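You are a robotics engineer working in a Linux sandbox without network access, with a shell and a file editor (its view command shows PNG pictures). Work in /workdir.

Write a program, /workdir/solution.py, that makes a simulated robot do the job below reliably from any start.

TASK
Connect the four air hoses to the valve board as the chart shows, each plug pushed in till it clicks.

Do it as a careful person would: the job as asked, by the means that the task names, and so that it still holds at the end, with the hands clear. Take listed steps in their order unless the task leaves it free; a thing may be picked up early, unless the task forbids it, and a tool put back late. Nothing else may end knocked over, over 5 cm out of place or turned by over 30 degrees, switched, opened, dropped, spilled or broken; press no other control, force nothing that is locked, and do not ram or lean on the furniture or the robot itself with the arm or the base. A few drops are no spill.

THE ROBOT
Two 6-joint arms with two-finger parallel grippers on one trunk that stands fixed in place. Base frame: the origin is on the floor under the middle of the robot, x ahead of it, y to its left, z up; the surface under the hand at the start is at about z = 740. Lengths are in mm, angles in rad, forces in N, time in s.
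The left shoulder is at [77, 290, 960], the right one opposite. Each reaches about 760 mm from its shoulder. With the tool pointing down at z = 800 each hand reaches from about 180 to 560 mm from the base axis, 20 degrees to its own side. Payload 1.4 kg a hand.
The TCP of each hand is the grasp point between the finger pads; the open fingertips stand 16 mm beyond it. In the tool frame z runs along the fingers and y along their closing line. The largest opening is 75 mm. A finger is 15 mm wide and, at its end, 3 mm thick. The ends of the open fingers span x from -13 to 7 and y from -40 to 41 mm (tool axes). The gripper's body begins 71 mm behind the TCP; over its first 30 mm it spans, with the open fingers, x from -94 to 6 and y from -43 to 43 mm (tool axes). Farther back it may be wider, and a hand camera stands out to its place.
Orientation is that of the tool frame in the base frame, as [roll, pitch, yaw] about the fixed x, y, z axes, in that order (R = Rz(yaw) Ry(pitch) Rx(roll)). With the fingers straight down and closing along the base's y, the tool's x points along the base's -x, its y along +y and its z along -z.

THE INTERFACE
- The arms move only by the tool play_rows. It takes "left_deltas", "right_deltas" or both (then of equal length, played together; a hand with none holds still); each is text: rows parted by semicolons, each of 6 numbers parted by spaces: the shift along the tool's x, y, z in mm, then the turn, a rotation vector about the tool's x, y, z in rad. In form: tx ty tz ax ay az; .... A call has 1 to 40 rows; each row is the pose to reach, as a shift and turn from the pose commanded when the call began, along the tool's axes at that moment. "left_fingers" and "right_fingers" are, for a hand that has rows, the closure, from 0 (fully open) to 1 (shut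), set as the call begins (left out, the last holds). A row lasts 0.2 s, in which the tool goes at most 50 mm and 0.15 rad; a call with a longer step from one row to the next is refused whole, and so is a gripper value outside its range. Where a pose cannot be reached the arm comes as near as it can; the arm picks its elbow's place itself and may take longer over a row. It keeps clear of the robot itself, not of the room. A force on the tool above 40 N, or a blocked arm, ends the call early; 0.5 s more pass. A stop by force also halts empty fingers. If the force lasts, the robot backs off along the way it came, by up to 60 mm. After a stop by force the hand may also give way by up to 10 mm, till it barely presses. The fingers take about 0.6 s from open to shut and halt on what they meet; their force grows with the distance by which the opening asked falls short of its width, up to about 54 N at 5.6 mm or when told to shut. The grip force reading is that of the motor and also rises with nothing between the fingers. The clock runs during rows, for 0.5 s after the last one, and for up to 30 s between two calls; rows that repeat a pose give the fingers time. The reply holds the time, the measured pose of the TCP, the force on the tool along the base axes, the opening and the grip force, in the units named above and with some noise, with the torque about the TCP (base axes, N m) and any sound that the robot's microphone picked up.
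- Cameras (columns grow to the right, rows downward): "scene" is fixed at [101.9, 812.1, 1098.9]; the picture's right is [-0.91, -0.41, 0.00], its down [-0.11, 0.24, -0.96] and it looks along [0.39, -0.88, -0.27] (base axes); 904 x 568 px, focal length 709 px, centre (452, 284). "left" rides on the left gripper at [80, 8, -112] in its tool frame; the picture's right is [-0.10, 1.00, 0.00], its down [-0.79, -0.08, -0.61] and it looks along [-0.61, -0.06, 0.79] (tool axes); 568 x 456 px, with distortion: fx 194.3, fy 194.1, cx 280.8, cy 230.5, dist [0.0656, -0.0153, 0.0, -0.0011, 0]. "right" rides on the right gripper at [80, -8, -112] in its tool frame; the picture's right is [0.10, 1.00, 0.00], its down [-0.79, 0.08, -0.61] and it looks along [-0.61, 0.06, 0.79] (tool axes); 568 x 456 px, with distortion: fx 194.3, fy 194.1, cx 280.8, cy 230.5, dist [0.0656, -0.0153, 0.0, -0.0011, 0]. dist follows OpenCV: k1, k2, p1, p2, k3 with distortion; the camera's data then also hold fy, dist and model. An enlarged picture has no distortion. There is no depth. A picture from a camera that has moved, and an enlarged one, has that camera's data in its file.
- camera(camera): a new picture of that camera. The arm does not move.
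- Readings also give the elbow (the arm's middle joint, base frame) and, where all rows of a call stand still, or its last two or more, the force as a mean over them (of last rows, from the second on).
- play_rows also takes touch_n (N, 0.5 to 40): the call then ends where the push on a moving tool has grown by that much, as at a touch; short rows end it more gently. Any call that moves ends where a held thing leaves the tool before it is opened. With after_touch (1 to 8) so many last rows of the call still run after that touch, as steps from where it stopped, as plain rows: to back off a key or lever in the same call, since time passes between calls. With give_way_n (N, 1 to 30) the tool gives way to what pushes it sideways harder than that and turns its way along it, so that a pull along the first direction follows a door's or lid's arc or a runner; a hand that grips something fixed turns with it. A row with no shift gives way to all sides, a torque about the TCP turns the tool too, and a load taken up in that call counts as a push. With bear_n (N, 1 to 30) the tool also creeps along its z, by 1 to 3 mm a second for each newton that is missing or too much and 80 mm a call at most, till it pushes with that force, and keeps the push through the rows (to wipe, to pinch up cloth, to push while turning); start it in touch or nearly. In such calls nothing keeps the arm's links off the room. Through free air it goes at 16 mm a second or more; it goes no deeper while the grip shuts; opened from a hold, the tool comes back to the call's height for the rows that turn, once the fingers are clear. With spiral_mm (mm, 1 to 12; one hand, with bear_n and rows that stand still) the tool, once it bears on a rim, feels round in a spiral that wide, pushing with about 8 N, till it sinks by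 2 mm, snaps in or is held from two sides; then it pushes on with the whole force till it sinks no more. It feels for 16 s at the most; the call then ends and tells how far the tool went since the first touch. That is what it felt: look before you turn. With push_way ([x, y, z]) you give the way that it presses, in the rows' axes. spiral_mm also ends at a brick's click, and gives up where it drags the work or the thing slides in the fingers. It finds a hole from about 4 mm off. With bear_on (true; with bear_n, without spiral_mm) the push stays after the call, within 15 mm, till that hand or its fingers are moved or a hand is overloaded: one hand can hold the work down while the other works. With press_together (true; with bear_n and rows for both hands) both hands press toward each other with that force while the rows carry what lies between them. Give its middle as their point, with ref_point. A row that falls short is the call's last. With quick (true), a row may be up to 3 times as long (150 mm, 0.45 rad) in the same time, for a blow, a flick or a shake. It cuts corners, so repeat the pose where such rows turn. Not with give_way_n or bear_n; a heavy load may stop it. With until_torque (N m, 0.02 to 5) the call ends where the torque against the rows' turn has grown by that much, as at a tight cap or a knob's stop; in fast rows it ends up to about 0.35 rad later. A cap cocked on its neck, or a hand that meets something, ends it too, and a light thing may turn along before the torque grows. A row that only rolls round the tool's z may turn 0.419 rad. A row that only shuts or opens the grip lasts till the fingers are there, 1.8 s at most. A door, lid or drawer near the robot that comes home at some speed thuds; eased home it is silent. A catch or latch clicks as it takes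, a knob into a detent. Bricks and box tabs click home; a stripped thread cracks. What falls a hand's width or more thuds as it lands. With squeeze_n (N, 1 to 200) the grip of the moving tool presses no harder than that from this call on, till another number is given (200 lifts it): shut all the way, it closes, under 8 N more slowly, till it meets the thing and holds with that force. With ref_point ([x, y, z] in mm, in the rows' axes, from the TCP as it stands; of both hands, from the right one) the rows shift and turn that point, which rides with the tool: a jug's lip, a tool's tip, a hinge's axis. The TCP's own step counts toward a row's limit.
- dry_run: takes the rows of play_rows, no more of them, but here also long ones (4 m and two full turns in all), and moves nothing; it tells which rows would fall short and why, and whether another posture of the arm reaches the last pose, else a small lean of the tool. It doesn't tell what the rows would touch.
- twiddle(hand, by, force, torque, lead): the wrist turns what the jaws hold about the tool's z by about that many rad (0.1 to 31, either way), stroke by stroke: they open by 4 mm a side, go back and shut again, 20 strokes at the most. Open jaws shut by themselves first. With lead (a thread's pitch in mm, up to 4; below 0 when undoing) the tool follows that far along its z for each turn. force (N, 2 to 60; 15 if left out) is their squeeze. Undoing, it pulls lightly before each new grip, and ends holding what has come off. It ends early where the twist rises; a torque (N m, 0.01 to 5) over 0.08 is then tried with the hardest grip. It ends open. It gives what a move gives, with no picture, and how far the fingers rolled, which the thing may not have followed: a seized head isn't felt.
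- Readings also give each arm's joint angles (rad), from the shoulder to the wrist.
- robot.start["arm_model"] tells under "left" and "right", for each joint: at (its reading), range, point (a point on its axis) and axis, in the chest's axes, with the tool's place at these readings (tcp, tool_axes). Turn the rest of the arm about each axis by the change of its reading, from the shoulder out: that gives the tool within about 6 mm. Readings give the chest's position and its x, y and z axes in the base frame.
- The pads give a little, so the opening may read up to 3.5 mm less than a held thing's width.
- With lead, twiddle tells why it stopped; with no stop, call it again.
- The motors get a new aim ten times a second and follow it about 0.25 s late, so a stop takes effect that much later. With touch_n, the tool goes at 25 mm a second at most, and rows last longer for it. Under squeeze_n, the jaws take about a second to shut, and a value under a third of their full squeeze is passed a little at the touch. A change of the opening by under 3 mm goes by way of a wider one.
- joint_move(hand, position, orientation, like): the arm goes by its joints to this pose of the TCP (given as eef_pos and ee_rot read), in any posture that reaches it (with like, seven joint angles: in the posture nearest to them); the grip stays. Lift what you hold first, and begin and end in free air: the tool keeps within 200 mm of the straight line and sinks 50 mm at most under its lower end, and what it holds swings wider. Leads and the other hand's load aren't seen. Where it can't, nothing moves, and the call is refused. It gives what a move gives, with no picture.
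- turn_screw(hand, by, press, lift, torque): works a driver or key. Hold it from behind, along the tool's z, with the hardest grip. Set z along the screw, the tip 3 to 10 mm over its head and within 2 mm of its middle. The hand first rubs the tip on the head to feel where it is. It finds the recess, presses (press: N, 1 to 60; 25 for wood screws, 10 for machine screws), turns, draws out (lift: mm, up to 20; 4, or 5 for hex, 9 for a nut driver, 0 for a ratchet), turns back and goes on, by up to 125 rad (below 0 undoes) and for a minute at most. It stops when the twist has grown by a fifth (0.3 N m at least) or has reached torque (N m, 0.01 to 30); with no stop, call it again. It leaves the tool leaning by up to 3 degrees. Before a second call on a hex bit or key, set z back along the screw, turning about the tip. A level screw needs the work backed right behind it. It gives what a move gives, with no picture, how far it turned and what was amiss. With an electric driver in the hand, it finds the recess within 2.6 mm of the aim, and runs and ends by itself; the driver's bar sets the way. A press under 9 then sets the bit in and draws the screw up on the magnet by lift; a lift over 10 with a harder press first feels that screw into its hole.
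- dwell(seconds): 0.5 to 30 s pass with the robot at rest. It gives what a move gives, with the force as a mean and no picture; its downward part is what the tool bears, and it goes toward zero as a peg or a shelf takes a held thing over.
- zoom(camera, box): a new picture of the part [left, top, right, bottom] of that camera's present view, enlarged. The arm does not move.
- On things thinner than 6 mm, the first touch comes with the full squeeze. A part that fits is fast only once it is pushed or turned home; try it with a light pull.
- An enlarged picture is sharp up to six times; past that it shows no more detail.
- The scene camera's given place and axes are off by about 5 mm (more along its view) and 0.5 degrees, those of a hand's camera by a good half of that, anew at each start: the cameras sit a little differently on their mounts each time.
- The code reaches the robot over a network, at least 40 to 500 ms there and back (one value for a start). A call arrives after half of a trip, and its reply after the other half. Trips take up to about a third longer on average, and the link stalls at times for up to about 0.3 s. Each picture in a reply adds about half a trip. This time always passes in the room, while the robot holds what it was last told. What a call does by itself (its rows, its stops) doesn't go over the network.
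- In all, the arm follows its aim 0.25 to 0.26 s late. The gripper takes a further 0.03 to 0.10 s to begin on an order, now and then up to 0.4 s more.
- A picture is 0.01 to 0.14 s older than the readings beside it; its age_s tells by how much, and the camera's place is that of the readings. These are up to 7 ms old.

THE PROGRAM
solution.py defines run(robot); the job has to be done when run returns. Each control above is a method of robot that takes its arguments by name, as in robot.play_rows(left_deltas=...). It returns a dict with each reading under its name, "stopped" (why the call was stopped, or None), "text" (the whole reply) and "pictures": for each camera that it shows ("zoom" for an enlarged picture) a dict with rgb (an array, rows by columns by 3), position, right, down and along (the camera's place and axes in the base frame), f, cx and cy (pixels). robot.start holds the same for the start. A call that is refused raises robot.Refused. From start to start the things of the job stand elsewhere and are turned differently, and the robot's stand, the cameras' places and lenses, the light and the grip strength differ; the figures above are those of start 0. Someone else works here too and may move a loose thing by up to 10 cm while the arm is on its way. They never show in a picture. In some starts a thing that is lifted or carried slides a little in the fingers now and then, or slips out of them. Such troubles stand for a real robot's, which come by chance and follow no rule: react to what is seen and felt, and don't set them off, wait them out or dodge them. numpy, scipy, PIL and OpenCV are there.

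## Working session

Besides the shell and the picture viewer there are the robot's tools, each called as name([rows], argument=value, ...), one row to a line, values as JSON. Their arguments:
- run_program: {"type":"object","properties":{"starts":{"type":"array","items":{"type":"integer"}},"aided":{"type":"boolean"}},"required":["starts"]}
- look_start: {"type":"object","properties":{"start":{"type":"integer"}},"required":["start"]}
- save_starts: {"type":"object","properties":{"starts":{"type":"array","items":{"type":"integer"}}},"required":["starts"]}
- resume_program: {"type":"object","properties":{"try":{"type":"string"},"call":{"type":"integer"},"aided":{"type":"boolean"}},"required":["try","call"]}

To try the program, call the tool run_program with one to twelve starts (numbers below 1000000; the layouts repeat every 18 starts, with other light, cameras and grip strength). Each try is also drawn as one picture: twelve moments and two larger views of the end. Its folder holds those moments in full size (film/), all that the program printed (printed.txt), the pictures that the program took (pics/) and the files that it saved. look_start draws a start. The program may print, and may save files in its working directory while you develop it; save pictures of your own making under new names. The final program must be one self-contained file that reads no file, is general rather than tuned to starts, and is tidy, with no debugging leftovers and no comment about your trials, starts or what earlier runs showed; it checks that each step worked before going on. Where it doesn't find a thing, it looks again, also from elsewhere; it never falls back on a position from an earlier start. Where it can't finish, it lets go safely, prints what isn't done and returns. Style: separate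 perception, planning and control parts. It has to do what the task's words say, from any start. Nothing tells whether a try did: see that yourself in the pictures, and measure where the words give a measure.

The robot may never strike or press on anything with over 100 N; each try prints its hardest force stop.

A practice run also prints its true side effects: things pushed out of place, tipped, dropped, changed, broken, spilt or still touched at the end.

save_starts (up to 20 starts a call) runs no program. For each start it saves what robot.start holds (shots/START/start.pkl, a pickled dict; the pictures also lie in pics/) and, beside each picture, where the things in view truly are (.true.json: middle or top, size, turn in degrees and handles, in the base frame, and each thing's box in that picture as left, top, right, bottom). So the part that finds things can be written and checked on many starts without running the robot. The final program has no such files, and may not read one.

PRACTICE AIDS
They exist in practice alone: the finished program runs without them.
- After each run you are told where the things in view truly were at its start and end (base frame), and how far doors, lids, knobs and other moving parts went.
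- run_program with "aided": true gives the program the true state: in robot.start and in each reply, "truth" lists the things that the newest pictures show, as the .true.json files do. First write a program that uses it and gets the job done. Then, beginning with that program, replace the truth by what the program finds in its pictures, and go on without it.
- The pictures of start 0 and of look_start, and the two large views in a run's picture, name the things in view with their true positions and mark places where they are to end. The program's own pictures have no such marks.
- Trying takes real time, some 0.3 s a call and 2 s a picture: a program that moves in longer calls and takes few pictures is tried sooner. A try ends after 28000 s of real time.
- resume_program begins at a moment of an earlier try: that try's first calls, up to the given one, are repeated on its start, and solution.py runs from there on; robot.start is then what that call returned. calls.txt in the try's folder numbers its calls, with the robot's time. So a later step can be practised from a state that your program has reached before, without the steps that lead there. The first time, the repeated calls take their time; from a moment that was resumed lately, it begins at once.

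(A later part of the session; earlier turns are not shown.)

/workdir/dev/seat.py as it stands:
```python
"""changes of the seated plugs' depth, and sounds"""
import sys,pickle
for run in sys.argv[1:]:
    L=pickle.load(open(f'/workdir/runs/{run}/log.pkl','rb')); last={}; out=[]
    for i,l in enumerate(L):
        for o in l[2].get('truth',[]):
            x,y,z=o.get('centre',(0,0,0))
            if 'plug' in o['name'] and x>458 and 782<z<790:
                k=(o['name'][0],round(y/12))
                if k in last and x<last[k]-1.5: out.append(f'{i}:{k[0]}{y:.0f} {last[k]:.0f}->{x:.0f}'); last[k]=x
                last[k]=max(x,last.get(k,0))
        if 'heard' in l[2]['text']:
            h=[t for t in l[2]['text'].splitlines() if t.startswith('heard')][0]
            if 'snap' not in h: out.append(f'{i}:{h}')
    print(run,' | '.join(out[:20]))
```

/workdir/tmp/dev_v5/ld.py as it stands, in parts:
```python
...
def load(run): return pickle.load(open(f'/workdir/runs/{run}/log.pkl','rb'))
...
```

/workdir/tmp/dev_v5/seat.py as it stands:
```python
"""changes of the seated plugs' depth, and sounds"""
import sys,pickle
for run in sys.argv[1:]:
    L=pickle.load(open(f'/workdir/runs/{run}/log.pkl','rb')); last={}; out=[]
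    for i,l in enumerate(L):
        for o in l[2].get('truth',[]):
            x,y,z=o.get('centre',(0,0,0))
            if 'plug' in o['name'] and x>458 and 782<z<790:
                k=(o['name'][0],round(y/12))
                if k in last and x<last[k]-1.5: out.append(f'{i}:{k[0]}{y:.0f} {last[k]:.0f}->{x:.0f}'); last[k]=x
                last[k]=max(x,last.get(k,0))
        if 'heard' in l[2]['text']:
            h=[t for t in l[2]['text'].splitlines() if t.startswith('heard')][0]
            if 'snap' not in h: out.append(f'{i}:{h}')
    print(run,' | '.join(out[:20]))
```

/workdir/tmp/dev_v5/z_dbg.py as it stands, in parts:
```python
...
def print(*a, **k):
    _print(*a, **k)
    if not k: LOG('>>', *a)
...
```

run_program(starts=[108,109,111,113,115,117,118,120,121,125], aided=true)

```text
start 108: the program ran to its end; ended at 969 s after 446 calls; force stops 0; side effects: none; picture: runs/028_start108/film.png
truly, at the start (base frame, mm): blue air hose middle [399.0, -84.0, 743.0]; blue hose plug middle [392.0, 97.0, 747.0], turned 84.0 degrees; blue hose plug middle [406.0, -264.0, 747.0], turned 81.0 degrees; red air hose middle [318.0, -56.0, 743.0]; red hose plug middle [302.0, 124.0, 747.0], turned 97.0 degrees; red hose plug middle [335.0, -235.0, 747.0], turned 78.0 degrees; yellow air hose middle [353.0, 144.0, 743.0]; yellow hose plug middle [356.0, 325.0, 747.0], turned 79.0 degrees; yellow hose plug middle [350.0, -36.0, 747.0], turned 78.0 degrees; green air hose middle [425.0, 19.0, 743.0]; green hose plug middle [439.0, 199.0, 747.0], turned 71.0 degrees; green hose plug middle [410.0, -161.0, 747.0], turned 83.0 degrees; blue handle middle [311.0, -345.0, 757.0], turned 84.0 degrees; yellow handle middle [347.0, -345.0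, 757.0], turned 84.0 degrees; black handle middle [383.0, -345.0, 757.0], turned 84.0 degrees; handle board middle [383.0, -345.0, 745.0], turned -90.0 degrees
truly, at the end (base frame, mm): blue air hose middle [371.0, 105.0, 764.0]; blue hose plug middle [466.0, 144.0, 786.0], turned 53.0 degrees; blue hose plug middle [466.0, 75.0, 786.0], turned 144.0 degrees; red air hose middle [377.0, 106.0, 769.0]; red hose plug middle [467.0, 196.0, 786.0], turned 51.0 degrees; red hose plug middle [466.0, 25.0, 786.0], turned 119.0 degrees; yellow air hose middle [411.0, -137.0, 765.0]; yellow hose plug middle [466.0, -196.0, 786.0], turned -86.0 degrees; yellow hose plug middle [466.0, -25.0, 786.0], turned 92.0 degrees; green air hose middle [388.0, -142.0, 769.0]; green hose plug middle [466.0, -144.0, 786.0], turned 81.0 degrees; green hose plug middle [466.0, -75.0, 786.0], turned 90.0 degrees; blue handle middle [311.0, -345.0, 757.0], turned 84.0 degrees; yellow handle middle [347.0, -345.0, 757.0], turned 84.0 degrees; black handle middle [383.0, -345.0, 757.0], turned 84.0 degrees; handle board middle [383.0, -345.0, 745.0], turned -90.0 degrees
truly, parts that move: air supply valve turns from 0 (shut) to 90 (open) degrees: 90 at the start, 90 to 90 on the way, 90 at the end; pressure knob turns from 0 (shut) to 180 (open) degrees: 90 at the start, 90 to 90 on the way, 90 at the end
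Chart: C1 red, C2 blue, 1A blue, 1B red, 2A yellow, 2B green, L1 green, L2 yellow
The blue hose has been moved to make the job easier.
The green hose has clicked into 2B.
The green hose has clicked into L1.
The red hose has been moved to make the job easier.
The blue hose has been moved to make the job easier.
The blue hose has clicked into 1A.
The blue hose has clicked into C2.
The yellow hose has clicked into 2A.
The yellow hose has clicked into L2.
The red hose has been moved to make the job easier.
The red hose has clicked into C1.
The red hose has been moved to make the job easier.
The red hose has clicked into 1B.
All four hoses are connected.

start 109: the program ran to its end; ended at 1006 s after 493 calls; force stops 0; side effects: none; picture: runs/028_start109/film.png
truly, at the start (base frame, mm): blue air hose middle [386.0, -68.0, 743.0]; blue hose plug middle [394.0, 112.0, 747.0], turned 79.0 degrees; blue hose plug middle [379.0, -249.0, 747.0], turned 77.0 degrees; red air hose middle [299.0, -78.0, 743.0]; red hose plug middle [285.0, 102.0, 747.0], turned 96.0 degrees; red hose plug middle [314.0, -257.0, 747.0], turned 78.0 degrees; yellow air hose middle [312.0, 35.0, 743.0]; yellow hose plug middle [289.0, 214.0, 747.0], turned 88.0 degrees; yellow hose plug middle [335.0, -144.0, 747.0], turned 86.0 degrees; green air hose middle [429.0, -13.0, 743.0]; green hose plug middle [428.0, 167.0, 747.0], turned 76.0 degrees; green hose plug middle [430.0, -194.0, 747.0], turned 88.0 degrees; blue handle middle [311.0, -345.0, 757.0], turned 84.0 degrees; yellow handle middle [347.0, -345.0, 757.0], turned 84.0 degrees; black handle middle [383.0, -345.0, 757.0], turned 84.0 degrees; red handle middle [419.0, -345.0, 757.0], turned 84.0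 degrees
truly, at the end (base frame, mm): blue air hose middle [371.0, 104.0, 765.0]; blue hose plug middle [466.0, 144.0, 786.0], turned -74.0 degrees; blue hose plug middle [466.0, 75.0, 786.0], turned -130.0 degrees; red air hose middle [377.0, 106.0, 770.0]; red hose plug middle [467.0, 196.0, 786.0], turned -43.0 degrees; red hose plug middle [466.0, 25.0, 786.0], turned 151.0 degrees; yellow air hose middle [389.0, -127.0, 772.0]; yellow hose plug middle [466.0, -196.0, 786.0], turned -90.0 degrees; yellow hose plug middle [466.0, -25.0, 786.0], turned -90.0 degrees; green air hose middle [371.0, -102.0, 763.0]; green hose plug middle [466.0, -75.0, 786.0], turned -41.0 degrees; green hose plug middle [466.0, -144.0, 786.0], turned -115.0 degrees; blue handle middle [311.0, -345.0, 757.0], turned 84.0 degrees; yellow handle middle [347.0, -345.0, 757.0], turned 84.0 degrees; black handle middle [383.0, -345.0, 757.0], turned 84.0 degrees; handle board middle [383.0, -345.0, 745.0], turned -90.0 degrees
truly, parts that move: air supply valve turns from 0 (shut) to 90 (open) degrees: 90 at the start, 90 to 90 on the way, 90 at the end
Chart: C1 red, C2 blue, 1A blue, 1B red, 2A yellow, 2B green, L1 green, L2 yellow
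The green hose has clicked into L1.
The green hose has clicked into 2B.
The blue hose has been moved to make the job easier.
The yellow hose has been moved to make the job easier.
The red hose has been moved to make the job easier.
The blue hose has clicked into 1A.
The blue hose has clicked into C2.
The yellow hose has been moved to make the job easier.
The red hose has clicked into 1B.
The red hose has clicked into C1.
The yellow hose has been moved to make the job easier.
The yellow hose has been moved to make the job easier.
The yellow hose has clicked into 2A.
The yellow hose has clicked into L2.
All four hoses are connected.

start 111: the program ran to its end; ended at 922 s after 432 calls; force stops 0; side effects: none; picture: runs/028_start111/film.png
truly, at the start (base frame, mm): blue air hose middle [362.0, 95.0, 743.0]; blue hose plug middle [324.0, 272.0, 747.0], turned 97.0 degrees; blue hose plug middle [385.0, -84.0, 747.0], turned 81.0 degrees; red air hose middle [291.0, 40.0, 743.0]; red hose plug middle [278.0, 220.0, 747.0], turned 96.0 degrees; red hose plug middle [303.0, -140.0, 747.0], turned 77.0 degrees; yellow air hose middle [346.0, -52.0, 743.0]; yellow hose plug middle [333.0, 128.0, 747.0], turned 84.0 degrees; yellow hose plug middle [359.0, -232.0, 747.0], turned 83.0 degrees; green air hose middle [408.0, -16.0, 743.0]; green hose plug middle [388.0, 163.0, 747.0], turned 92.0 degrees; green hose plug middle [428.0, -196.0, 747.0], turned 97.0 degrees; blue handle middle [311.0, -345.0, 757.0], turned 84.0 degrees; yellow handle middle [347.0, -345.0, 757.0], turned 84.0 degrees; black handle middle [383.0, -345.0, 757.0], turned 84.0 degrees; handle board middle [383.0, -345.0, 745.0], turned -90.0 degrees
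truly, at the end (base frame, mm): blue air hose middle [372.0, 117.0, 765.0]; blue hose plug middle [466.0, 144.0, 786.0], turned -90.0 degrees; blue hose plug middle [466.0, 75.0, 786.0], turned -90.0 degrees; red air hose middle [377.0, 107.0, 771.0]; red hose plug middle [467.0, 196.0, 786.0], turned -82.0 degrees; red hose plug middle [466.0, 25.0, 786.0], turned 131.0 degrees; yellow air hose middle [382.0, -123.0, 773.0]; yellow hose plug middle [466.0, -196.0, 786.0], turned -85.0 degrees; yellow hose plug middle [466.0, -25.0, 786.0], turned -93.0 degrees; green air hose middle [370.0, -114.0, 763.0]; green hose plug middle [466.0, -75.0, 786.0], turned -87.0 degrees; green hose plug middle [466.0, -144.0, 786.0], turned -106.0 degrees; blue handle middle [311.0, -345.0, 757.0], turned 84.0 degrees; yellow handle middle [347.0, -345.0, 757.0], turned 84.0 degrees; black handle middle [383.0, -345.0, 757.0], turned 84.0 degrees; handle board middle [383.0, -345.0, 745.0], turned -90.0 degrees
truly, parts that move: air supply valve turns from 0 (shut) to 90 (open) degrees: 90 at the start, 90 to 90 on the way, 90 at the end
Chart: C1 red, C2 blue, 1A blue, 1B red, 2A yellow, 2B green, L1 green, L2 yellow
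The green hose has clicked into L1.
The red hose has been moved to make the job easier.
The blue hose has been moved to make the job easier.
The green hose has clicked into 2B.
Setback: the yellow hose slipped out.
The blue hose has clicked into 1A.
The blue hose has clicked into C2.
The yellow hose has been moved to make the job easier.
The yellow hose has clicked into 2A.
The yellow hose has clicked into L2.
The red hose has been moved to make the job easier.
The red hose has clicked into 1B.
The red hose has clicked into C1.
All four hoses are connected.

start 113: the program ran to its end; ended at 924 s after 445 calls; force stops 0; side effects: none; picture: runs/028_start113/film.png
truly, at the start (base frame, mm): blue air hose middle [389.0, 16.0, 744.0]; blue hose plug middle [392.0, 196.0, 747.0], turned -75.0 degrees; blue hose plug middle [387.0, -165.0, 747.0], turned 74.0 degrees; red air hose middle [295.0, -52.0, 743.0]; red hose plug middle [295.0, 128.0, 747.0], turned 92.0 degrees; red hose plug middle [295.0, -233.0, 747.0], turned 73.0 degrees; yellow air hose middle [388.0, 91.0, 743.0]; yellow hose plug middle [430.0, 267.0, 747.0], turned 85.0 degrees; yellow hose plug middle [349.0, -86.0, 747.0], turned 72.0 degrees; green air hose middle [428.0, -54.0, 743.0]; green hose plug middle [443.0, 125.0, 747.0], turned 72.0 degrees; green hose plug middle [430.0, -234.0, 747.0], turned 98.0 degrees; blue handle middle [311.0, -345.0, 757.0], turned 84.0 degrees; yellow handle middle [347.0, -345.0, 757.0], turned 84.0 degrees; black handle middle [383.0, -345.0, 757.0], turned 84.0 degrees; handle board middle [383.0, -345.0, 745.0], turned -90.0 degrees
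truly, at the end (base frame, mm): blue air hose middle [371.0, 105.0, 764.0]; blue hose plug middle [466.0, 144.0, 786.0], turned -25.0 degrees; blue hose plug middle [466.0, 75.0, 786.0], turned -93.0 degrees; red air hose middle [377.0, 106.0, 771.0]; red hose plug middle [466.0, 196.0, 786.0], turned -69.0 degrees; red hose plug middle [466.0, 25.0, 786.0], turned 105.0 degrees; yellow air hose middle [380.0, -122.0, 772.0]; yellow hose plug middle [466.0, -196.0, 786.0], turned 15.0 degrees; yellow hose plug middle [466.0, -25.0, 786.0], turned 134.0 degrees; green air hose middle [370.0, -113.0, 763.0]; green hose plug middle [466.0, -75.0, 786.0], turned 89.0 degrees; green hose plug middle [466.0, -144.0, 786.0], turned -79.0 degrees; blue handle middle [311.0, -345.0, 757.0], turned 84.0 degrees; yellow handle middle [347.0, -345.0, 757.0], turned 84.0 degrees; black handle middle [383.0, -345.0, 757.0], turned 84.0 degrees; handle board middle [383.0, -345.0, 745.0], turned -90.0 degrees
truly, parts that move: air supply valve turns from 0 (shut) to 90 (open) degrees: 90 at the start, 90 to 90 on the way, 90 at the end; pressure knob turns from 0 (shut) to 180 (open) degrees: 90 at the start, 90 to 90 on the way, 90 at the end
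Chart: C1 red, C2 blue, 1A blue, 1B red, 2A yellow, 2B green, L1 green, L2 yellow
The green hose has clicked into L1.
The green hose has clicked into 2B.
The red hose has been moved to make the job easier.
The blue hose has been moved to make the job easier.
The blue hose has been moved to make the job easier.
The blue hose has clicked into 1A.
The blue hose has clicked into C2.
The yellow hose has been moved to make the job easier.
The yellow hose has clicked into 2A.
The yellow hose has clicked into L2.
The red hose has been moved to make the job easier.
The red hose has clicked into 1B.
The red hose has clicked into C1.
All four hoses are connected.

start 115: the program ran to its end; ended at 938 s after 462 calls; force stops 0; side effects: none; picture: runs/028_start115/film.png
truly, at the start (base frame, mm): blue air hose middle [394.0, -48.0, 743.0]; blue hose plug middle [396.0, 133.0, 747.0], turned 81.0 degrees; blue hose plug middle [392.0, -228.0, 747.0], turned 79.0 degrees; red air hose middle [283.0, -34.0, 743.0]; red hose plug middle [284.0, 146.0, 747.0], turned 91.0 degrees; red hose plug middle [283.0, -215.0, 747.0], turned 73.0 degrees; yellow air hose middle [365.0, 36.0, 743.0]; yellow hose plug middle [377.0, 216.0, 747.0], turned 77.0 degrees; yellow hose plug middle [354.0, -144.0, 747.0], turned 75.0 degrees; green air hose middle [432.0, 44.0, 743.0]; green hose plug middle [439.0, 224.0, 747.0], turned 73.0 degrees; green hose plug middle [424.0, -137.0, 747.0], turned 86.0 degrees; probe stem middle [311.0, -553.0, 766.0], turned 90.0 degrees; probe stem middle [347.0, -555.0, 766.0], turned 90.0 degrees; blue handle middle [311.0, -345.0, 757.0], turned 84.0 degrees; yellow handle middle [347.0, -345.0, 757.0], turned 84.0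 degrees
truly, at the end (base frame, mm): blue air hose middle [371.0, 104.0, 764.0]; blue hose plug middle [466.0, 144.0, 786.0], turned -44.0 degrees; blue hose plug middle [466.0, 75.0, 786.0], turned 129.0 degrees; red air hose middle [377.0, 106.0, 770.0]; red hose plug middle [466.0, 196.0, 786.0], turned -83.0 degrees; red hose plug middle [466.0, 25.0, 786.0], turned 120.0 degrees; yellow air hose middle [378.0, -112.0, 766.0]; yellow hose plug middle [466.0, -196.0, 786.0], turned 91.0 degrees; yellow hose plug middle [466.0, -25.0, 786.0], turned -133.0 degrees; green air hose middle [374.0, -120.0, 767.0]; green hose plug middle [466.0, -75.0, 786.0], turned -66.0 degrees; green hose plug middle [466.0, -144.0, 786.0], turned -144.0 degrees; blue handle middle [311.0, -345.0, 757.0], turned 84.0 degrees; yellow handle middle [347.0, -345.0, 757.0], turned 84.0 degrees; black handle middle [383.0, -345.0, 757.0], turned 84.0 degrees; handle board middle [383.0, -345.0, 745.0], turned -90.0 degrees
truly, parts that move: air supply valve turns from 0 (shut) to 90 (open) degrees: 90 at the start, 90 to 90 on the way, 90 at the end
Chart: C1 red, C2 blue, 1A blue, 1B red, 2A yellow, 2B green, L1 green, L2 yellow
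The green hose has clicked into L1.
The yellow hose has been moved to make the job easier.
The red hose has been moved to make the job easier.
The blue hose has been moved to make the job easier.
The yellow hose has been moved to make the job easier.
The green hose has clicked into 2B.
The blue hose has clicked into 1A.
The blue hose has clicked into C2.
The yellow hose has been moved to make the job easier.
The yellow hose has clicked into 2A.
The yellow hose has clicked into L2.
The red hose has been moved to make the job easier.
The red hose has clicked into 1B.
The red hose has clicked into C1.
All four hoses are connected.

start 117: the program ran to its end; ended at 1170 s after 566 calls; force stops 0; side effects: none; picture: runs/028_start117/film.png
truly, at the start (base frame, mm): blue air hose middle [379.0, -84.0, 743.0]; blue hose plug middle [405.0, 95.0, 747.0], turned 73.0 degrees; blue hose plug middle [353.0, -262.0, 747.0], turned 71.0 degrees; red air hose middle [298.0, -76.0, 743.0]; red hose plug middle [306.0, 104.0, 747.0], turned 89.0 degrees; red hose plug middle [290.0, -257.0, 747.0], turned 71.0 degrees; yellow air hose middle [387.0, 114.0, 743.0]; yellow hose plug middle [421.0, 291.0, 747.0], turned 69.0 degrees; yellow hose plug middle [352.0, -64.0, 747.0], turned 68.0 degrees; green air hose middle [431.0, -21.0, 743.0]; green hose plug middle [429.0, 159.0, 747.0], turned 76.0 degrees; green hose plug middle [432.0, -202.0, 747.0], turned 88.0 degrees; blue handle middle [311.0, -345.0, 757.0], turned 84.0 degrees; yellow handle middle [347.0, -345.0, 757.0], turned 84.0 degrees; black handle middle [383.0, -345.0, 757.0], turned 84.0 degrees; handle board middle [383.0, -345.0, 745.0], turned -90.0 degrees
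truly, at the end (base frame, mm): blue air hose middle [371.0, 102.0, 764.0]; blue hose plug middle [466.0, 144.0, 786.0], turned -52.0 degrees; blue hose plug middle [466.0, 75.0, 786.0], turned 156.0 degrees; red air hose middle [377.0, 106.0, 770.0]; red hose plug middle [466.0, 196.0, 786.0], turned -81.0 degrees; red hose plug middle [466.0, 25.0, 786.0], turned 177.0 degrees; yellow air hose middle [383.0, -123.0, 767.0]; yellow hose plug middle [466.0, -196.0, 786.0], turned 89.0 degrees; yellow hose plug middle [466.0, -25.0, 786.0], turned -108.0 degrees; green air hose middle [385.0, -146.0, 763.0]; green hose plug middle [466.0, -75.0, 786.0], turned 14.0 degrees; green hose plug middle [466.0, -144.0, 786.0], turned -102.0 degrees; blue handle middle [311.0, -345.0, 757.0], turned 84.0 degrees; yellow handle middle [347.0, -345.0, 757.0], turned 84.0 degrees; black handle middle [383.0, -345.0, 757.0], turned 84.0 degrees; handle board middle [383.0, -345.0, 745.0], turned -90.0 degrees
truly, parts that move: air supply valve turns from 0 (shut) to 90 (open) degrees: 90 at the start, 90 to 90 on the way, 90 at the end; pressure knob turns from 0 (shut) to 180 (open) degrees: 90 at the start, 90 to 90 on the way, 90 at the end
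Chart: C1 red, C2 blue, 1A blue, 1B red, 2A yellow, 2B green, L1 green, L2 yellow
The green hose has clicked into L1.
The green hose has clicked into 2B.
The red hose has been moved to make the job easier.
The blue hose has been moved to make the job easier.
The blue hose has been moved to make the job easier.
The blue hose has been moved to make the job easier.
The blue hose has been moved to make the job easier.
The blue hose has been moved to make the job easier.
The blue hose has been moved to make the job easier.
The blue hose has clicked into C2.
The blue hose has been moved to make the job easier.
The blue hose has clicked into 1A.
The yellow hose has been moved to make the job easier.
The yellow hose has clicked into 2A.
The yellow hose has clicked into L2.
The red hose has been moved to make the job easier.
The red hose has clicked into 1B.
The red hose has clicked into C1.
All four hoses are connected.

start 118: the program ran to its end; ended at 936 s after 458 calls; force stops 0; side effects: none; picture: runs/028_start118/film.png
truly, at the start (base frame, mm): blue air hose middle [394.0, -49.0, 743.0]; blue hose plug middle [412.0, 130.0, 747.0], turned 60.0 degrees; blue hose plug middle [402.0, -229.0, 747.0], turned 85.0 degrees; red air hose middle [330.0, -54.0, 743.0]; red hose plug middle [314.0, 126.0, 747.0], turned 96.0 degrees; red hose plug middle [346.0, -234.0, 747.0], turned 78.0 degrees; yellow air hose middle [357.0, 82.0, 743.0]; yellow hose plug middle [382.0, 261.0, 747.0], turned 84.0 degrees; yellow hose plug middle [338.0, -98.0, 747.0], turned 89.0 degrees; green air hose middle [439.0, 86.0, 743.0]; green hose plug middle [451.0, 266.0, 747.0], turned 71.0 degrees; green hose plug middle [426.0, -94.0, 747.0], turned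 84.0 degrees; blue handle middle [311.0, -345.0, 757.0], turned 84.0 degrees; yellow handle middle [347.0, -345.0, 757.0], turned 84.0 degrees; black handle middle [383.0, -345.0, 757.0], turned 84.0 degrees; red handle middle [419.0, -345.0, 757.0], turned 84.0 degrees
truly, at the end (base frame, mm): blue air hose middle [371.0, 105.0, 763.0]; blue hose plug middle [466.0, 144.0, 786.0], turned 81.0 degrees; blue hose plug middle [466.0, 75.0, 786.0], turned 152.0 degrees; red air hose middle [377.0, 107.0, 769.0]; red hose plug middle [467.0, 196.0, 786.0], turned -74.0 degrees; red hose plug middle [466.0, 25.0, 786.0], turned 144.0 degrees; yellow air hose middle [378.0, -112.0, 766.0]; yellow hose plug middle [466.0, -196.0, 786.0], turned 79.0 degrees; yellow hose plug middle [466.0, -25.0, 786.0], turned -162.0 degrees; green air hose middle [374.0, -121.0, 768.0]; green hose plug middle [466.0, -75.0, 786.0], turned -63.0 degrees; green hose plug middle [466.0, -144.0, 786.0], turned 109.0 degrees; blue handle middle [311.0, -345.0, 757.0], turned 84.0 degrees; yellow handle middle [347.0, -345.0, 757.0], turned 84.0 degrees; black handle middle [383.0, -345.0, 757.0], turned 84.0 degrees; handle board middle [383.0, -345.0, 745.0], turned -90.0 degrees
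truly, parts that move: air supply valve turns from 0 (shut) to 90 (open) degrees: 90 at the start, 90 to 90 on the way, 90 at the end
Chart: C1 red, C2 blue, 1A blue, 1B red, 2A yellow, 2B green, L1 green, L2 yellow
The green hose has clicked into L1.
The green hose has clicked into 2B.
The red hose has been moved to make the job easier.
The red hose has been moved to make the job easier.
The blue hose has been moved to make the job easier.
The blue hose has been moved to make the job easier.
The blue hose has clicked into 1A.
The blue hose has clicked into C2.
The yellow hose has been moved to make the job easier.
The yellow hose has clicked into 2A.
The yellow hose has clicked into L2.
The red hose has been moved to make the job easier.
The red hose has clicked into 1B.
The red hose has clicked into C1.
All four hoses are connected.

start 120: the program ran to its end; ended at 1143 s after 532 calls; force stops 1, the hardest at 40 N; side effects: none; picture: runs/028_start120/film.png
truly, at the start (base frame, mm): blue air hose middle [404.0, -3.0, 743.0]; blue hose plug middle [407.0, 177.0, 747.0], turned 80.0 degrees; blue hose plug middle [401.0, -184.0, 747.0], turned 78.0 degrees; red air hose middle [292.0, 86.0, 743.0]; red hose plug middle [281.0, 266.0, 747.0], turned 95.0 degrees; red hose plug middle [303.0, -94.0, 747.0], turned 77.0 degrees; yellow air hose middle [365.0, 79.0, 743.0]; yellow hose plug middle [386.0, 259.0, 747.0], turned 74.0 degrees; yellow hose plug middle [344.0, -100.0, 747.0], turned 72.0 degrees; green air hose middle [436.0, 89.0, 743.0]; green hose plug middle [445.0, 270.0, 747.0], turned 73.0 degrees; green hose plug middle [426.0, -91.0, 747.0], turned 85.0 degrees; blue handle middle [311.0, -295.0, 757.0],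 turned 84.0 degrees; yellow handle middle [347.0, -295.0, 757.0], turned 84.0 degrees; black handle middle [383.0, -295.0, 757.0], turned 84.0 degrees; handle board middle [383.0, -295.0, 745.0], turned -90.0 degrees
truly, at the end (base frame, mm): blue air hose middle [371.0, 155.0, 765.0]; blue hose plug middle [466.0, 194.0, 786.0], turned -54.0 degrees; blue hose plug middle [466.0, 125.0, 786.0], turned 155.0 degrees; red air hose middle [377.0, 157.0, 770.0]; red hose plug middle [467.0, 246.0, 786.0], turned -76.0 degrees; red hose plug middle [466.0, 75.0, 786.0], turned 171.0 degrees; yellow air hose middle [396.0, -82.0, 775.0]; yellow hose plug middle [466.0, -146.0, 786.0], turned -89.0 degrees; yellow hose plug middle [466.0, 25.0, 786.0], turned 146.0 degrees; green air hose middle [370.0, -63.0, 764.0]; green hose plug middle [466.0, -25.0, 786.0], turned -91.0 degrees; green hose plug middle [466.0, -94.0, 786.0], turned 133.0 degrees; blue handle middle [311.0, -295.0, 757.0], turned 84.0 degrees; yellow handle middle [347.0, -295.0, 757.0], turned 84.0 degrees; black handle middle [383.0, -295.0, 757.0], turned 84.0 degrees; handle board middle [383.0, -295.0, 745.0], turned -90.0 degrees
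truly, parts that move: air supply valve turns from 0 (shut) to 90 (open) degrees: 90 at the start, 90 to 90 on the way, 90 at the end; pressure knob turns from 0 (shut) to 180 (open) degrees: 90 at the start, 90 to 90 on the way, 90 at the end
Chart: C1 red, C2 blue, 1A blue, 1B red, 2A yellow, 2B green, L1 green, L2 yellow
The blue hose has been moved to make the job easier.
The blue hose has been moved to make the job easier.
The green hose has clicked into L1.
The red hose has been moved to make the job easier.
The blue hose has been moved to make the job easier.
The green hose has clicked into 2B.
The blue hose has clicked into 1A.
The blue hose has clicked into C2.
The yellow hose has been moved to make the job easier.
The yellow hose has clicked into 2A.
Setback: the fingers have no proper hold on the yellow hose.
The yellow hose has been moved to make the job easier.
The yellow hose has clicked into L2.
The red hose has been moved to make the job easier.
The red hose has clicked into 1B.
The red hose has clicked into C1.
All four hoses are connected.

start 121: the program ran to its end; ended at 901 s after 452 calls; force stops 0; side effects: none; picture: runs/028_start121/film.png
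truly, at the start (base frame, mm): blue air hose middle [382.0, 83.0, 743.0]; blue hose plug middle [362.0, 262.0, 747.0], turned 88.0 degrees; blue hose plug middle [402.0, -97.0, 747.0], turned 86.0 degrees; red air hose middle [299.0, -24.0, 743.0]; red hose plug middle [289.0, 157.0, 747.0], turned 95.0 degrees; red hose plug middle [310.0, -204.0, 747.0], turned 76.0 degrees; yellow air hose middle [309.0, 77.0, 743.0]; yellow hose plug middle [293.0, 256.0, 747.0], turned 85.0 degrees; yellow hose plug middle [325.0, -103.0, 747.0], turned 84.0 degrees; green air hose middle [432.0, -14.0, 743.0]; green hose plug middle [430.0, 166.0, 747.0], turned 76.0 degrees; green hose plug middle [434.0, -195.0, 747.0], turned 89.0 degrees; blue handle middle [311.0, -345.0, 757.0], turned 84.0 degrees; yellow handle middle [347.0, -345.0, 757.0], turned 84.0 degrees; black handle middle [383.0, -345.0, 757.0], turned 84.0 degrees; red handle middle [419.0, -345.0, 757.0], turned 84.0 degrees
truly, at the end (base frame, mm): blue air hose middle [371.0, 105.0, 764.0]; blue hose plug middle [466.0, 144.0, 786.0], turned 37.0 degrees; blue hose plug middle [466.0, 75.0, 786.0], turned -110.0 degrees; red air hose middle [377.0, 106.0, 769.0]; red hose plug middle [466.0, 196.0, 786.0], turned -75.0 degrees; red hose plug middle [466.0, 25.0, 786.0], turned 126.0 degrees; yellow air hose middle [384.0, -126.0, 773.0]; yellow hose plug middle [466.0, -196.0, 786.0], turned -84.0 degrees; yellow hose plug middle [466.0, -25.0, 786.0], turned 93.0 degrees; green air hose middle [371.0, -114.0, 763.0]; green hose plug middle [466.0, -75.0, 786.0], turned -99.0 degrees; green hose plug middle [466.0, -144.0, 786.0], turned 91.0 degrees; blue handle middle [311.0, -345.0, 757.0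], turned 84.0 degrees; yellow handle middle [347.0, -345.0, 757.0], turned 84.0 degrees; black handle middle [383.0, -345.0, 757.0], turned 84.0 degrees; handle board middle [383.0, -345.0, 745.0], turned -90.0 degrees
truly, parts that move: air supply valve turns from 0 (shut) to 90 (open) degrees: 90 at the start, 90 to 90 on the way, 90 at the end
Chart: C1 red, C2 blue, 1A blue, 1B red, 2A yellow, 2B green, L1 green, L2 yellow
The green hose has clicked into L1.
The green hose has clicked into 2B.
The blue hose has been moved to make the job easier.
The red hose has been moved to make the job easier.
The red hose has been moved to make the job easier.
The blue hose has clicked into 1A.
The blue hose has clicked into C2.
The yellow hose has been moved to make the job easier.
The yellow hose has clicked into 2A.
The yellow hose has clicked into L2.
The red hose has been moved to make the job easier.
The red hose has clicked into 1B.
The red hose has clicked into C1.
All four hoses are connected.

start 125: the program ran to its end; ended at 1152 s after 522 calls; force stops 0; side effects: none; picture: runs/028_start125/film.png
truly, at the start (base frame, mm): blue air hose middle [389.0, -23.0, 743.0]; blue hose plug middle [403.0, 157.0, 747.0], turned 80.0 degrees; blue hose plug middle [374.0, -204.0, 747.0], turned 82.0 degrees; red air hose middle [316.0, 149.0, 743.0]; red hose plug middle [318.0, 329.0, 747.0], turned 91.0 degrees; red hose plug middle [314.0, -32.0, 747.0], turned 72.0 degrees; yellow air hose middle [379.0, 81.0, 743.0]; yellow hose plug middle [396.0, 261.0, 747.0], turned 82.0 degrees; yellow hose plug middle [361.0, -99.0, 747.0], turned 76.0 degrees; green air hose middle [429.0, 55.0, 743.0]; green hose plug middle [433.0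, 236.0, 747.0], turned 75.0 degrees; green hose plug middle [425.0, -125.0, 747.0], turned 87.0 degrees; blue handle middle [311.0, -295.0, 757.0], turned 84.0 degrees; yellow handle middle [347.0, -295.0, 757.0], turned 84.0 degrees; black handle middle [383.0, -295.0, 757.0], turned 84.0 degrees; handle board middle [383.0, -295.0, 745.0], turned -90.0 degrees
truly, at the end (base frame, mm): blue air hose middle [371.0, 153.0, 764.0]; blue hose plug middle [466.0, 194.0, 786.0], turned -81.0 degrees; blue hose plug middle [466.0, 125.0, 786.0], turned 93.0 degrees; red air hose middle [377.0, 156.0, 770.0]; red hose plug middle [466.0, 246.0, 786.0], turned -32.0 degrees; red hose plug middle [466.0, 75.0, 786.0], turned -130.0 degrees; yellow air hose middle [393.0, -81.0, 774.0]; yellow hose plug middle [466.0, -146.0, 786.0], turned -90.0 degrees; yellow hose plug middle [466.0, 25.0, 786.0], turned -150.0 degrees; green air hose middle [370.0, -59.0, 764.0]; green hose plug middle [466.0, -25.0, 786.0], turned -92.0 degrees; green hose plug middle [466.0, -94.0, 786.0], turned -102.0 degrees; blue handle middle [311.0, -295.0, 757.0], turned 84.0 degrees; yellow handle middle [347.0, -295.0, 757.0], turned 84.0 degrees; black handle middle [383.0, -295.0, 757.0], turned 84.0 degrees; handle board middle [383.0, -295.0, 745.0], turned -90.0 degrees
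truly, parts that move: air supply valve turns from 0 (shut) to 90 (open) degrees: 90 at the start, 90 to 90 on the way, 90 at the end
Chart: C1 red, C2 blue, 1A blue, 1B red, 2A yellow, 2B green, L1 green, L2 yellow
The green hose has clicked into L1.
The green hose has clicked into 2B.
The yellow hose has been moved to make the job easier.
The blue hose has been moved to make the job easier.
The blue hose has been moved to make the job easier.
The blue hose has been moved to make the job easier.
The blue hose has clicked into 1A.
The blue hose has clicked into C2.
The yellow hose has been moved to make the job easier.
The yellow hose has clicked into 2A.
Setback: the yellow plug's way to L2 is barred.
The red hose has been moved to make the job easier.
The yellow hose has clicked into L2.
The red hose has been moved to make the job easier.
The red hose has clicked into 1B.
The red hose has clicked into C1.
All four hoses are connected.
```

```bash
cd /workdir/dev && grep -n -i -E "force|stopp|reach|Setback|pop" ../runs/028_start120/dbg.txt | cut -c1-330 | head -20; echo; grep -n -i -E "force|stopp|reach|Setback|pop" ../runs/028_start125/dbg.txt | cut -c1-330 | head -20; python3 seat.py ../runs/028_* | cut -c1-200 | tail -30
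```

```text
124:366   TEXT stopped in row 2 (right hand): the force on the tool passed its limit at 40 N (the readings are from after the stop); the commanded pose is now the measured one
126:368 >> Setback: the fingers have no proper hold on the yellow hose.

125:355   TEXT right hand out of reach, approached as far as the arm can: row 19 (row 19: the arm would meet the robot's body; short by 17.0 mm and 0.035 rad)
126:355 >> Setback: the yellow plug's way to L2 is barred.
128:356   TEXT right hand out of reach, approached as far as the arm can: row 1 (row 1: the arm would meet the robot's body; short by 5.0 mm and 0.017 rad)
../runs/028_start108 
../runs/028_start109 
../runs/028_start111 
../runs/028_start113 
../runs/028_start115 
../runs/028_start117 
../runs/028_start118 
../runs/028_start120 
../runs/028_start121 
../runs/028_start125 
```

```bash
cd /workdir/dev && sed -n 116,135p ../runs/028_start120/dbg.txt | cut -c1-260; echo; sed -n 116,132p ../runs/028_start125/dbg.txt | cut -c1-260; cat show.py; cat tr.py
```

```text
347   TEXT heard: snap
347     tip shove 24.0 [12.9  1.2  0.6] F [-7.7, 2.7, -0.6]
347 >> The yellow hose has clicked into 2A.
357 PLUGS r(-174,-87,-87;1.8) r(-190,250,89;0.6) y(-112,242,75;1.0) cpu 110 real 863
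357 STEP right yellow [-112.  242.    7.] Plug port L2 place None grip [43. -8.  8.] gap 29 cost 2.0
360   approach [-117.2  246.8    7.1] h 76 q 0.69 grip [43. -8.  8.] gap 29 cost 3.6 was 2.0
362   pick [-113.4  245.2    7.6] [ 0.2 -0.4] h 76 q 0.74
364   down [2.6 1.  1.1] [0.2 0.1 0. ] F [-5.7, -9.1, 3.9] gap 28.8 0.1
366   TEXT stopped in row 2 (right hand): the force on the tool passed its limit at 40 N (the readings are from after the stop); the commanded pose is now the measured one
368   shut [ 5.7  9.3 13.6] [ 2.1 -1.1  0. ] F [0.3, -0.8, 0.3] gap 0.0 41.0
368 >> Setback: the fingers have no proper hold on the yellow hose.
379 PLUGS r(-174,-87,-86;1.8) r(-190,250,89;0.6) y(-79,245,74;1.0) cpu 117 real 900
379 STEP left yellow [-79. 245.   7.] Plug port False place (array([-140.,  200.,    7.]), np.float64(74.0)) grip [15. 10.  0.] gap 26 cost 10.3
382   approach [-77.4 250.3   6.8] h 74 q 0.66 grip [15.  0.  0.] gap 26 cost 0.0 was 0.4
384   pick [-77.4 250.2   7.7] [-0.9 -0. ] h 75 q 0.67
387   down [ 0.5 -2.3 -3.2] [-0.2  0.3  0.1] F [0.2, 2.0, 6.6] gap 25.9 0.1
389   shut [ 1.8 -2.  -3. ] [-0.1  0.1  0.2] F [0.0, 0.4, 4.0] gap 15.7 53.9
392 >> The yellow hose has been moved to make the job easier.
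402 PLUGS r(-174,-88,-88;1.9) r(-190,250,90;0.6) y(-145,192,72;1.2) cpu 121 real 943
402 STEP right yellow [-145.  192.    7.] Plug port L2 place None grip [38.  0.  0.] gap 26 cost 0.0

332   TEXT heard: snap
332     tip shove 24.0 [12.6  1.6  1.1] F [-3.8, 1.7, -2.1]
332 >> The yellow hose has clicked into 2A.
342 PLUGS r(-159,-71,-91;1.7) r(-156,268,86;0.6) y(-125,243,78;1.0) cpu 77 real 823
342 STEP right yellow [-125.  243.    7.] Plug port L2 place None grip [43. -8. -8.] gap 29 cost 2.0
345   approach [-129.2  245.6    7.5] h 80 q 0.67 grip [43. -8.  8.] gap 29 cost 0.8 was 2.0
347   pick [-125.5  243.8    7.1] [ 0.5 -0.7] h 81 q 0.73
351   down [-0.9 -0.5  0.5] [0.2 0.7 0.4] F [-4.7, -10.0, 5.8] gap 29.4 0.1
353   shut [-0.5  0.3  1.9] [0.4 0.5 0.4] F [-0.7, 0.3, 1.1] gap 15.5 50.8
355   TEXT right hand out of reach, approached as far as the arm can: row 19 (row 19: the arm would meet the robot's body; short by 17.0 mm and 0.035 rad)
355 >> Setback: the yellow plug's way to L2 is barred.
355 REFUSED joint_move it found no way there; nothing moved
356   TEXT right hand out of reach, approached as far as the arm can: row 1 (row 1: the arm would meet the robot's body; short by 5.0 mm and 0.017 rad)
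356 REFUSED joint_move it found no way there; nothing moved
368 PLUGS r(-160,-71,-91;1.7) r(-157,268,88;0.8) y(-140,185,62;1.2) cpu 88 real 880
368 STEP left red [-158.  221.    3.] Stretch port False place (array([-192.,  239.,    3.]), np.float64(-85.0)) grip [15.  0.  0.] gap 15 cost 9.9
371   approach [-158.   220.8    2.8] h -84 q 0.00 grip [15.  0.  0.] gap 15 cost 0.0 was 0.0
import sys,pickle,numpy as np
from mont import mont
L=pickle.load(open(f'/workdir/runs/{sys.argv[1]}/log.pkl','rb'))
cols=int(sys.argv[2]); H=int(sys.argv[3]) or None
ids=[int(a) for a in sys.argv[4:]]
if not ids: print([(i,l[1].get('camera')) for i,l in enumerate(L) if l[0] in('zoom','camera')])
ims=[]
for i in ids:
    n,kw,r=L[i]; p=list(r['pictures'].values())[0]['rgb']
    ims.append(p if kw.get('camera')=='scene' else p[::-1,::-1])
if ims: mont('/workdir/tmp/m.png',ims,cols,H)
"""dbg.txt with the true place of the plug nearest to the working hand"""
import sys,pickle,numpy as np
run=sys.argv[1]; lo,hi=(int(a) for a in sys.argv[2:4]) if len(sys.argv)>3 else (0,10**9)
L=pickle.load(open(f'/workdir/runs/{run}/log.pkl','rb')); hand='left'; last=L[0][2]
for l in open(f'/workdir/runs/{run}/dbg.txt').read().splitlines():
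    w=l.split(); i=int(w[0])
    if w[1]=='STEP': hand=w[2]
    if not lo<=i<=hi: continue
    r=L[i][2]; t=''
    if w[1] in('tip','push','held','down','shut','pick','depth') and 'truth' in r:
        p=np.array([x[2] for x in L[:i+1] if hand+'_eef_pos' in x[2]][-1][hand+'_eef_pos'])
        ps=[o for o in r['truth'] if 'plug' in o['name']]
        if ps: o=min(ps,key=lambda o:np.linalg.norm(o['centre']-p)); t=f"   TRUE {o['centre']} t{o['tilt']}"
    print(l[:200]+t)
```

View /workdir/runs/028_start120/film.png

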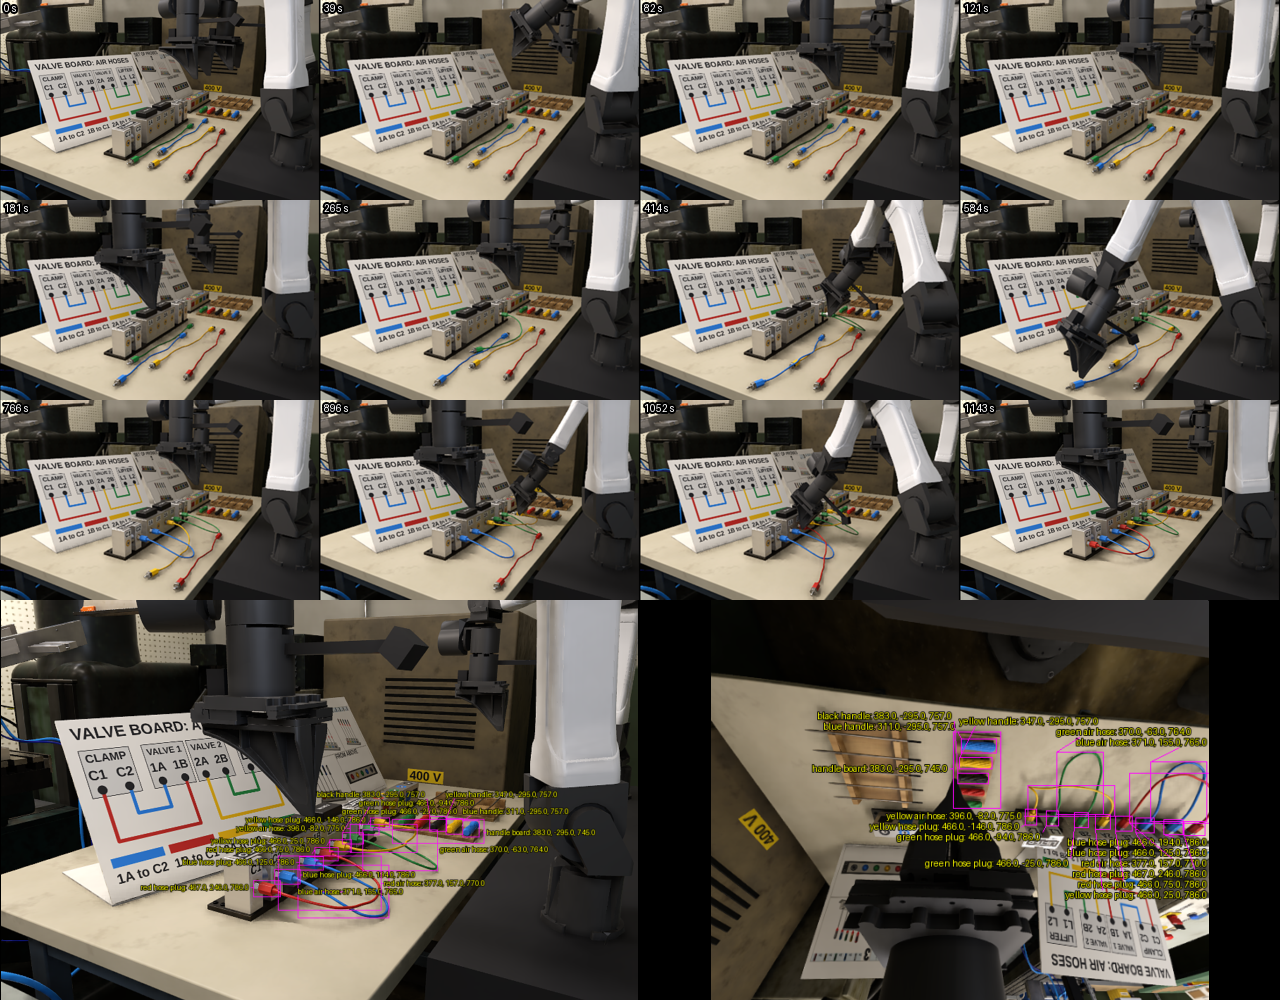

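```bash
cd /workdir/dev && python3 - <<'E'
import pickle,numpy as np
np.set_printoptions(precision=2,suppress=True,linewidth=200)
for run,lo,hi in (('028_start120',359,370),('028_start125',346,360)):
    L=pickle.load(open(f'/workdir/runs/{run}/log.pkl','rb'))
    for i in range(lo,hi):
        n,kw,r=L[i]
        if 'right_eef_pos' in r and n!='zoom':
            print(i,n,kw.get('right_fingers'),len(kw.get('right_deltas','').split(';')),np.array(r['right_eef_pos']),np.array(r['right_joint angles']),'F',r['right_contact_force'],'T',r['right_ft_torque'],'el',r['right_elbow'],'gap',r['right_finger_gap'],r['stopped'] and 'STOP')
    print()
E
cd /workdir/dev && python3 show.py 028_start120 2 450 360 362
```

```text
359 play_rows 0.36 18 [354.4 279.4 814.4] [ 1.08  1.27  0.    0.6   0.56  1.4  -0.39] F [0.8, 0.9, 0.8] T [-0.08, 0.03, -0.04] el [188.0, -60.0, 1037.8] gap 48.0 None
361 play_rows 0.532336141022572 4 [360.7 281.  774. ] [ 1.07  1.35  0.    0.59  0.48  1.39 -0.41] F [-3.9, -5.3, 1.2] T [-0.04, 0.04, -0.08] el [193.1, -56.0, 1017.0] gap 34.9 None
363 play_rows 0.612336141022572 11 [363.6 282.6 773.6] [ 1.07  1.35  0.    0.6   0.46  1.38 -0.42] F [-2.9, -5.0, -0.5] T [0.06, -0.05, 0.03] el [193.1, -56.0, 1017.0] gap 28.8 None
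364 play_rows None 8 [368.4 283.6 756.7] [ 1.06  1.42  0.    0.54  0.46  1.37 -0.42] F [-5.7, -9.1, 3.9] T [-0.02, 0.01, -0.04] el [196.9, -54.8, 999.9] gap 28.8 None
365 play_rows None 1 [369.8 286.5 760.5] [ 1.06  1.42  0.    0.52  0.46  1.37 -0.42] F [-4.7, -8.3, 1.9] T [0.01, -0.03, -0.05] el [197.0, -55.1, 998.0] gap 28.8 None
366 play_rows 1.0 6 [372.3 291.7 768.9] [ 1.06  1.42  0.    0.51  0.45  1.37 -0.42] F [1.8, 3.7, -0.5] T [-0.01, 0.01, -0.01] el [197.0, -54.9, 1000.0] gap 0.0 STOP
367 joint_move None 1 [371.1 289.6 765.2] [ 1.06  1.42  0.    0.52  0.45  1.37 -0.42] F [3.0, 3.7, -0.2] T [0.01, 0.01, -0.01] el [197.0, -54.9, 1000.0] gap 0.0 None
368 play_rows 1.0 6 [371.7 292.  769.1] [ 1.06  1.42  0.    0.51  0.45  1.37 -0.42] F [0.3, -0.8, 0.3] T [0.02, -0.03, -0.02] el [197.1, -53.9, 1000.0] gap 0.0 None
369 play_rows None 1 [371.4 292.2 768.9] [ 1.06  1.42  0.    0.51  0.45  1.37 -0.42] F [-1.0, -3.2, -0.1] T [0.03, -0.03, -0.01] el [197.1, -53.9, 1000.0] gap 0.0 None

346 play_rows 0.532336141022572 7 [338.7 294.7 791.5] [ 1.11  1.26  0.    0.73  0.38  1.37 -0.41] F [-4.9, -9.0, 1.5] T [-0.05, 0.0, -0.04] el [181.0, -57.0, 1040.1] gap 35.3 None
348 play_rows 0.612336141022572 11 [341.5 294.2 786.4] [ 1.1   1.27  0.    0.74  0.37  1.36 -0.42] F [-0.4, 1.0, 0.5] T [-0.03, 0.02, -0.03] el [183.0, -56.9, 1037.3] gap 29.4 None
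349 play_rows 0.612336141022572 11 [341.6 289.7 778. ] [ 1.1   1.27  0.    0.76  0.35  1.35 -0.42] F [-3.3, -5.4, -0.5] T [0.03, 0.01, -0.08] el [183.9, -56.9, 1037.1] gap 29.4 None
350 play_rows 0.612336141022572 11 [344.8 296.1 791.5] [ 1.1   1.28  0.    0.72  0.37  1.35 -0.43] F [-3.6, -4.4, -0.4] T [0.01, -0.05, -0.04] el [183.9, -56.9, 1037.1] gap 29.4 None
351 play_rows None 10 [343.6 292.6 765.6] [ 1.09  1.32  0.    0.73  0.34  1.33 -0.43] F [-4.7, -10.0, 5.8] T [-0.03, 0.06, -0.02] el [187.1, -55.0, 1026.9] gap 29.4 None
352 play_rows None 1 [343.4 292.8 766.6] [ 1.09  1.31  0.    0.73  0.34  1.33 -0.43] F [-2.7, -2.9, 3.8] T [-0.03, 0.08, 0.0] el [187.1, -55.0, 1026.9] gap 29.4 None
353 play_rows 1.0 6 [344.  293.4 767. ] [ 1.09  1.31  0.    0.73  0.33  1.33 -0.43] F [-0.7, 0.3, 1.1] T [-0.03, 0.0, -0.01] el [186.9, -56.0, 1027.2] gap 15.5 None
354 play_rows None 7 [335.1 279.2 809.2] [ 1.1   1.15  0.    0.88  0.36  1.34 -0.43] F [-0.3, 0.3, -3.1] T [0.1, -0.02, 0.05] el [178.9, -68.0, 1068.0] gap 15.5 None
355 play_rows None 37 [298.7 173.8 824. ] [1.2  0.76 0.   1.51 0.27 2.02 0.57] F [1.5, 5.3, -1.1] T [-0.07, 0.07, 0.08] el [133.0, -111.9, 1151.9] gap 15.5 None
356 play_rows None 25 [299.1 174.6 824.7] [1.2  0.76 0.   1.52 0.27 2.02 0.58] F [2.2, 6.4, -1.3] T [-0.09, 0.08, 0.11] el [133.0, -111.9, 1151.9] gap 15.5 None
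357 play_rows None 1 [299.1 174.5 824.7] [1.2  0.76 0.   1.52 0.27 2.02 0.58] F [2.0, 6.7, -1.9] T [-0.03, 0.04, 0.07] el [133.0, -111.9, 1151.9] gap 15.5 None
358 play_rows 0.6333333333333333 6 [299.4 174.3 824.8] [1.2  0.76 0.   1.52 0.27 2.02 0.58] F [0.9, 5.2, -0.8] T [-0.07, 0.05, 0.09] el [133.0, -111.9, 1151.9] gap 27.4 None
359 play_rows None 5 [301.9 173.  873.8] [1.19 0.66 0.   1.49 0.36 2.02 0.58] F [-0.9, 0.3, -2.4] T [0.03, 0.01, 0.05] el [127.2, -130.9, 1168.1] gap 27.4 None
```

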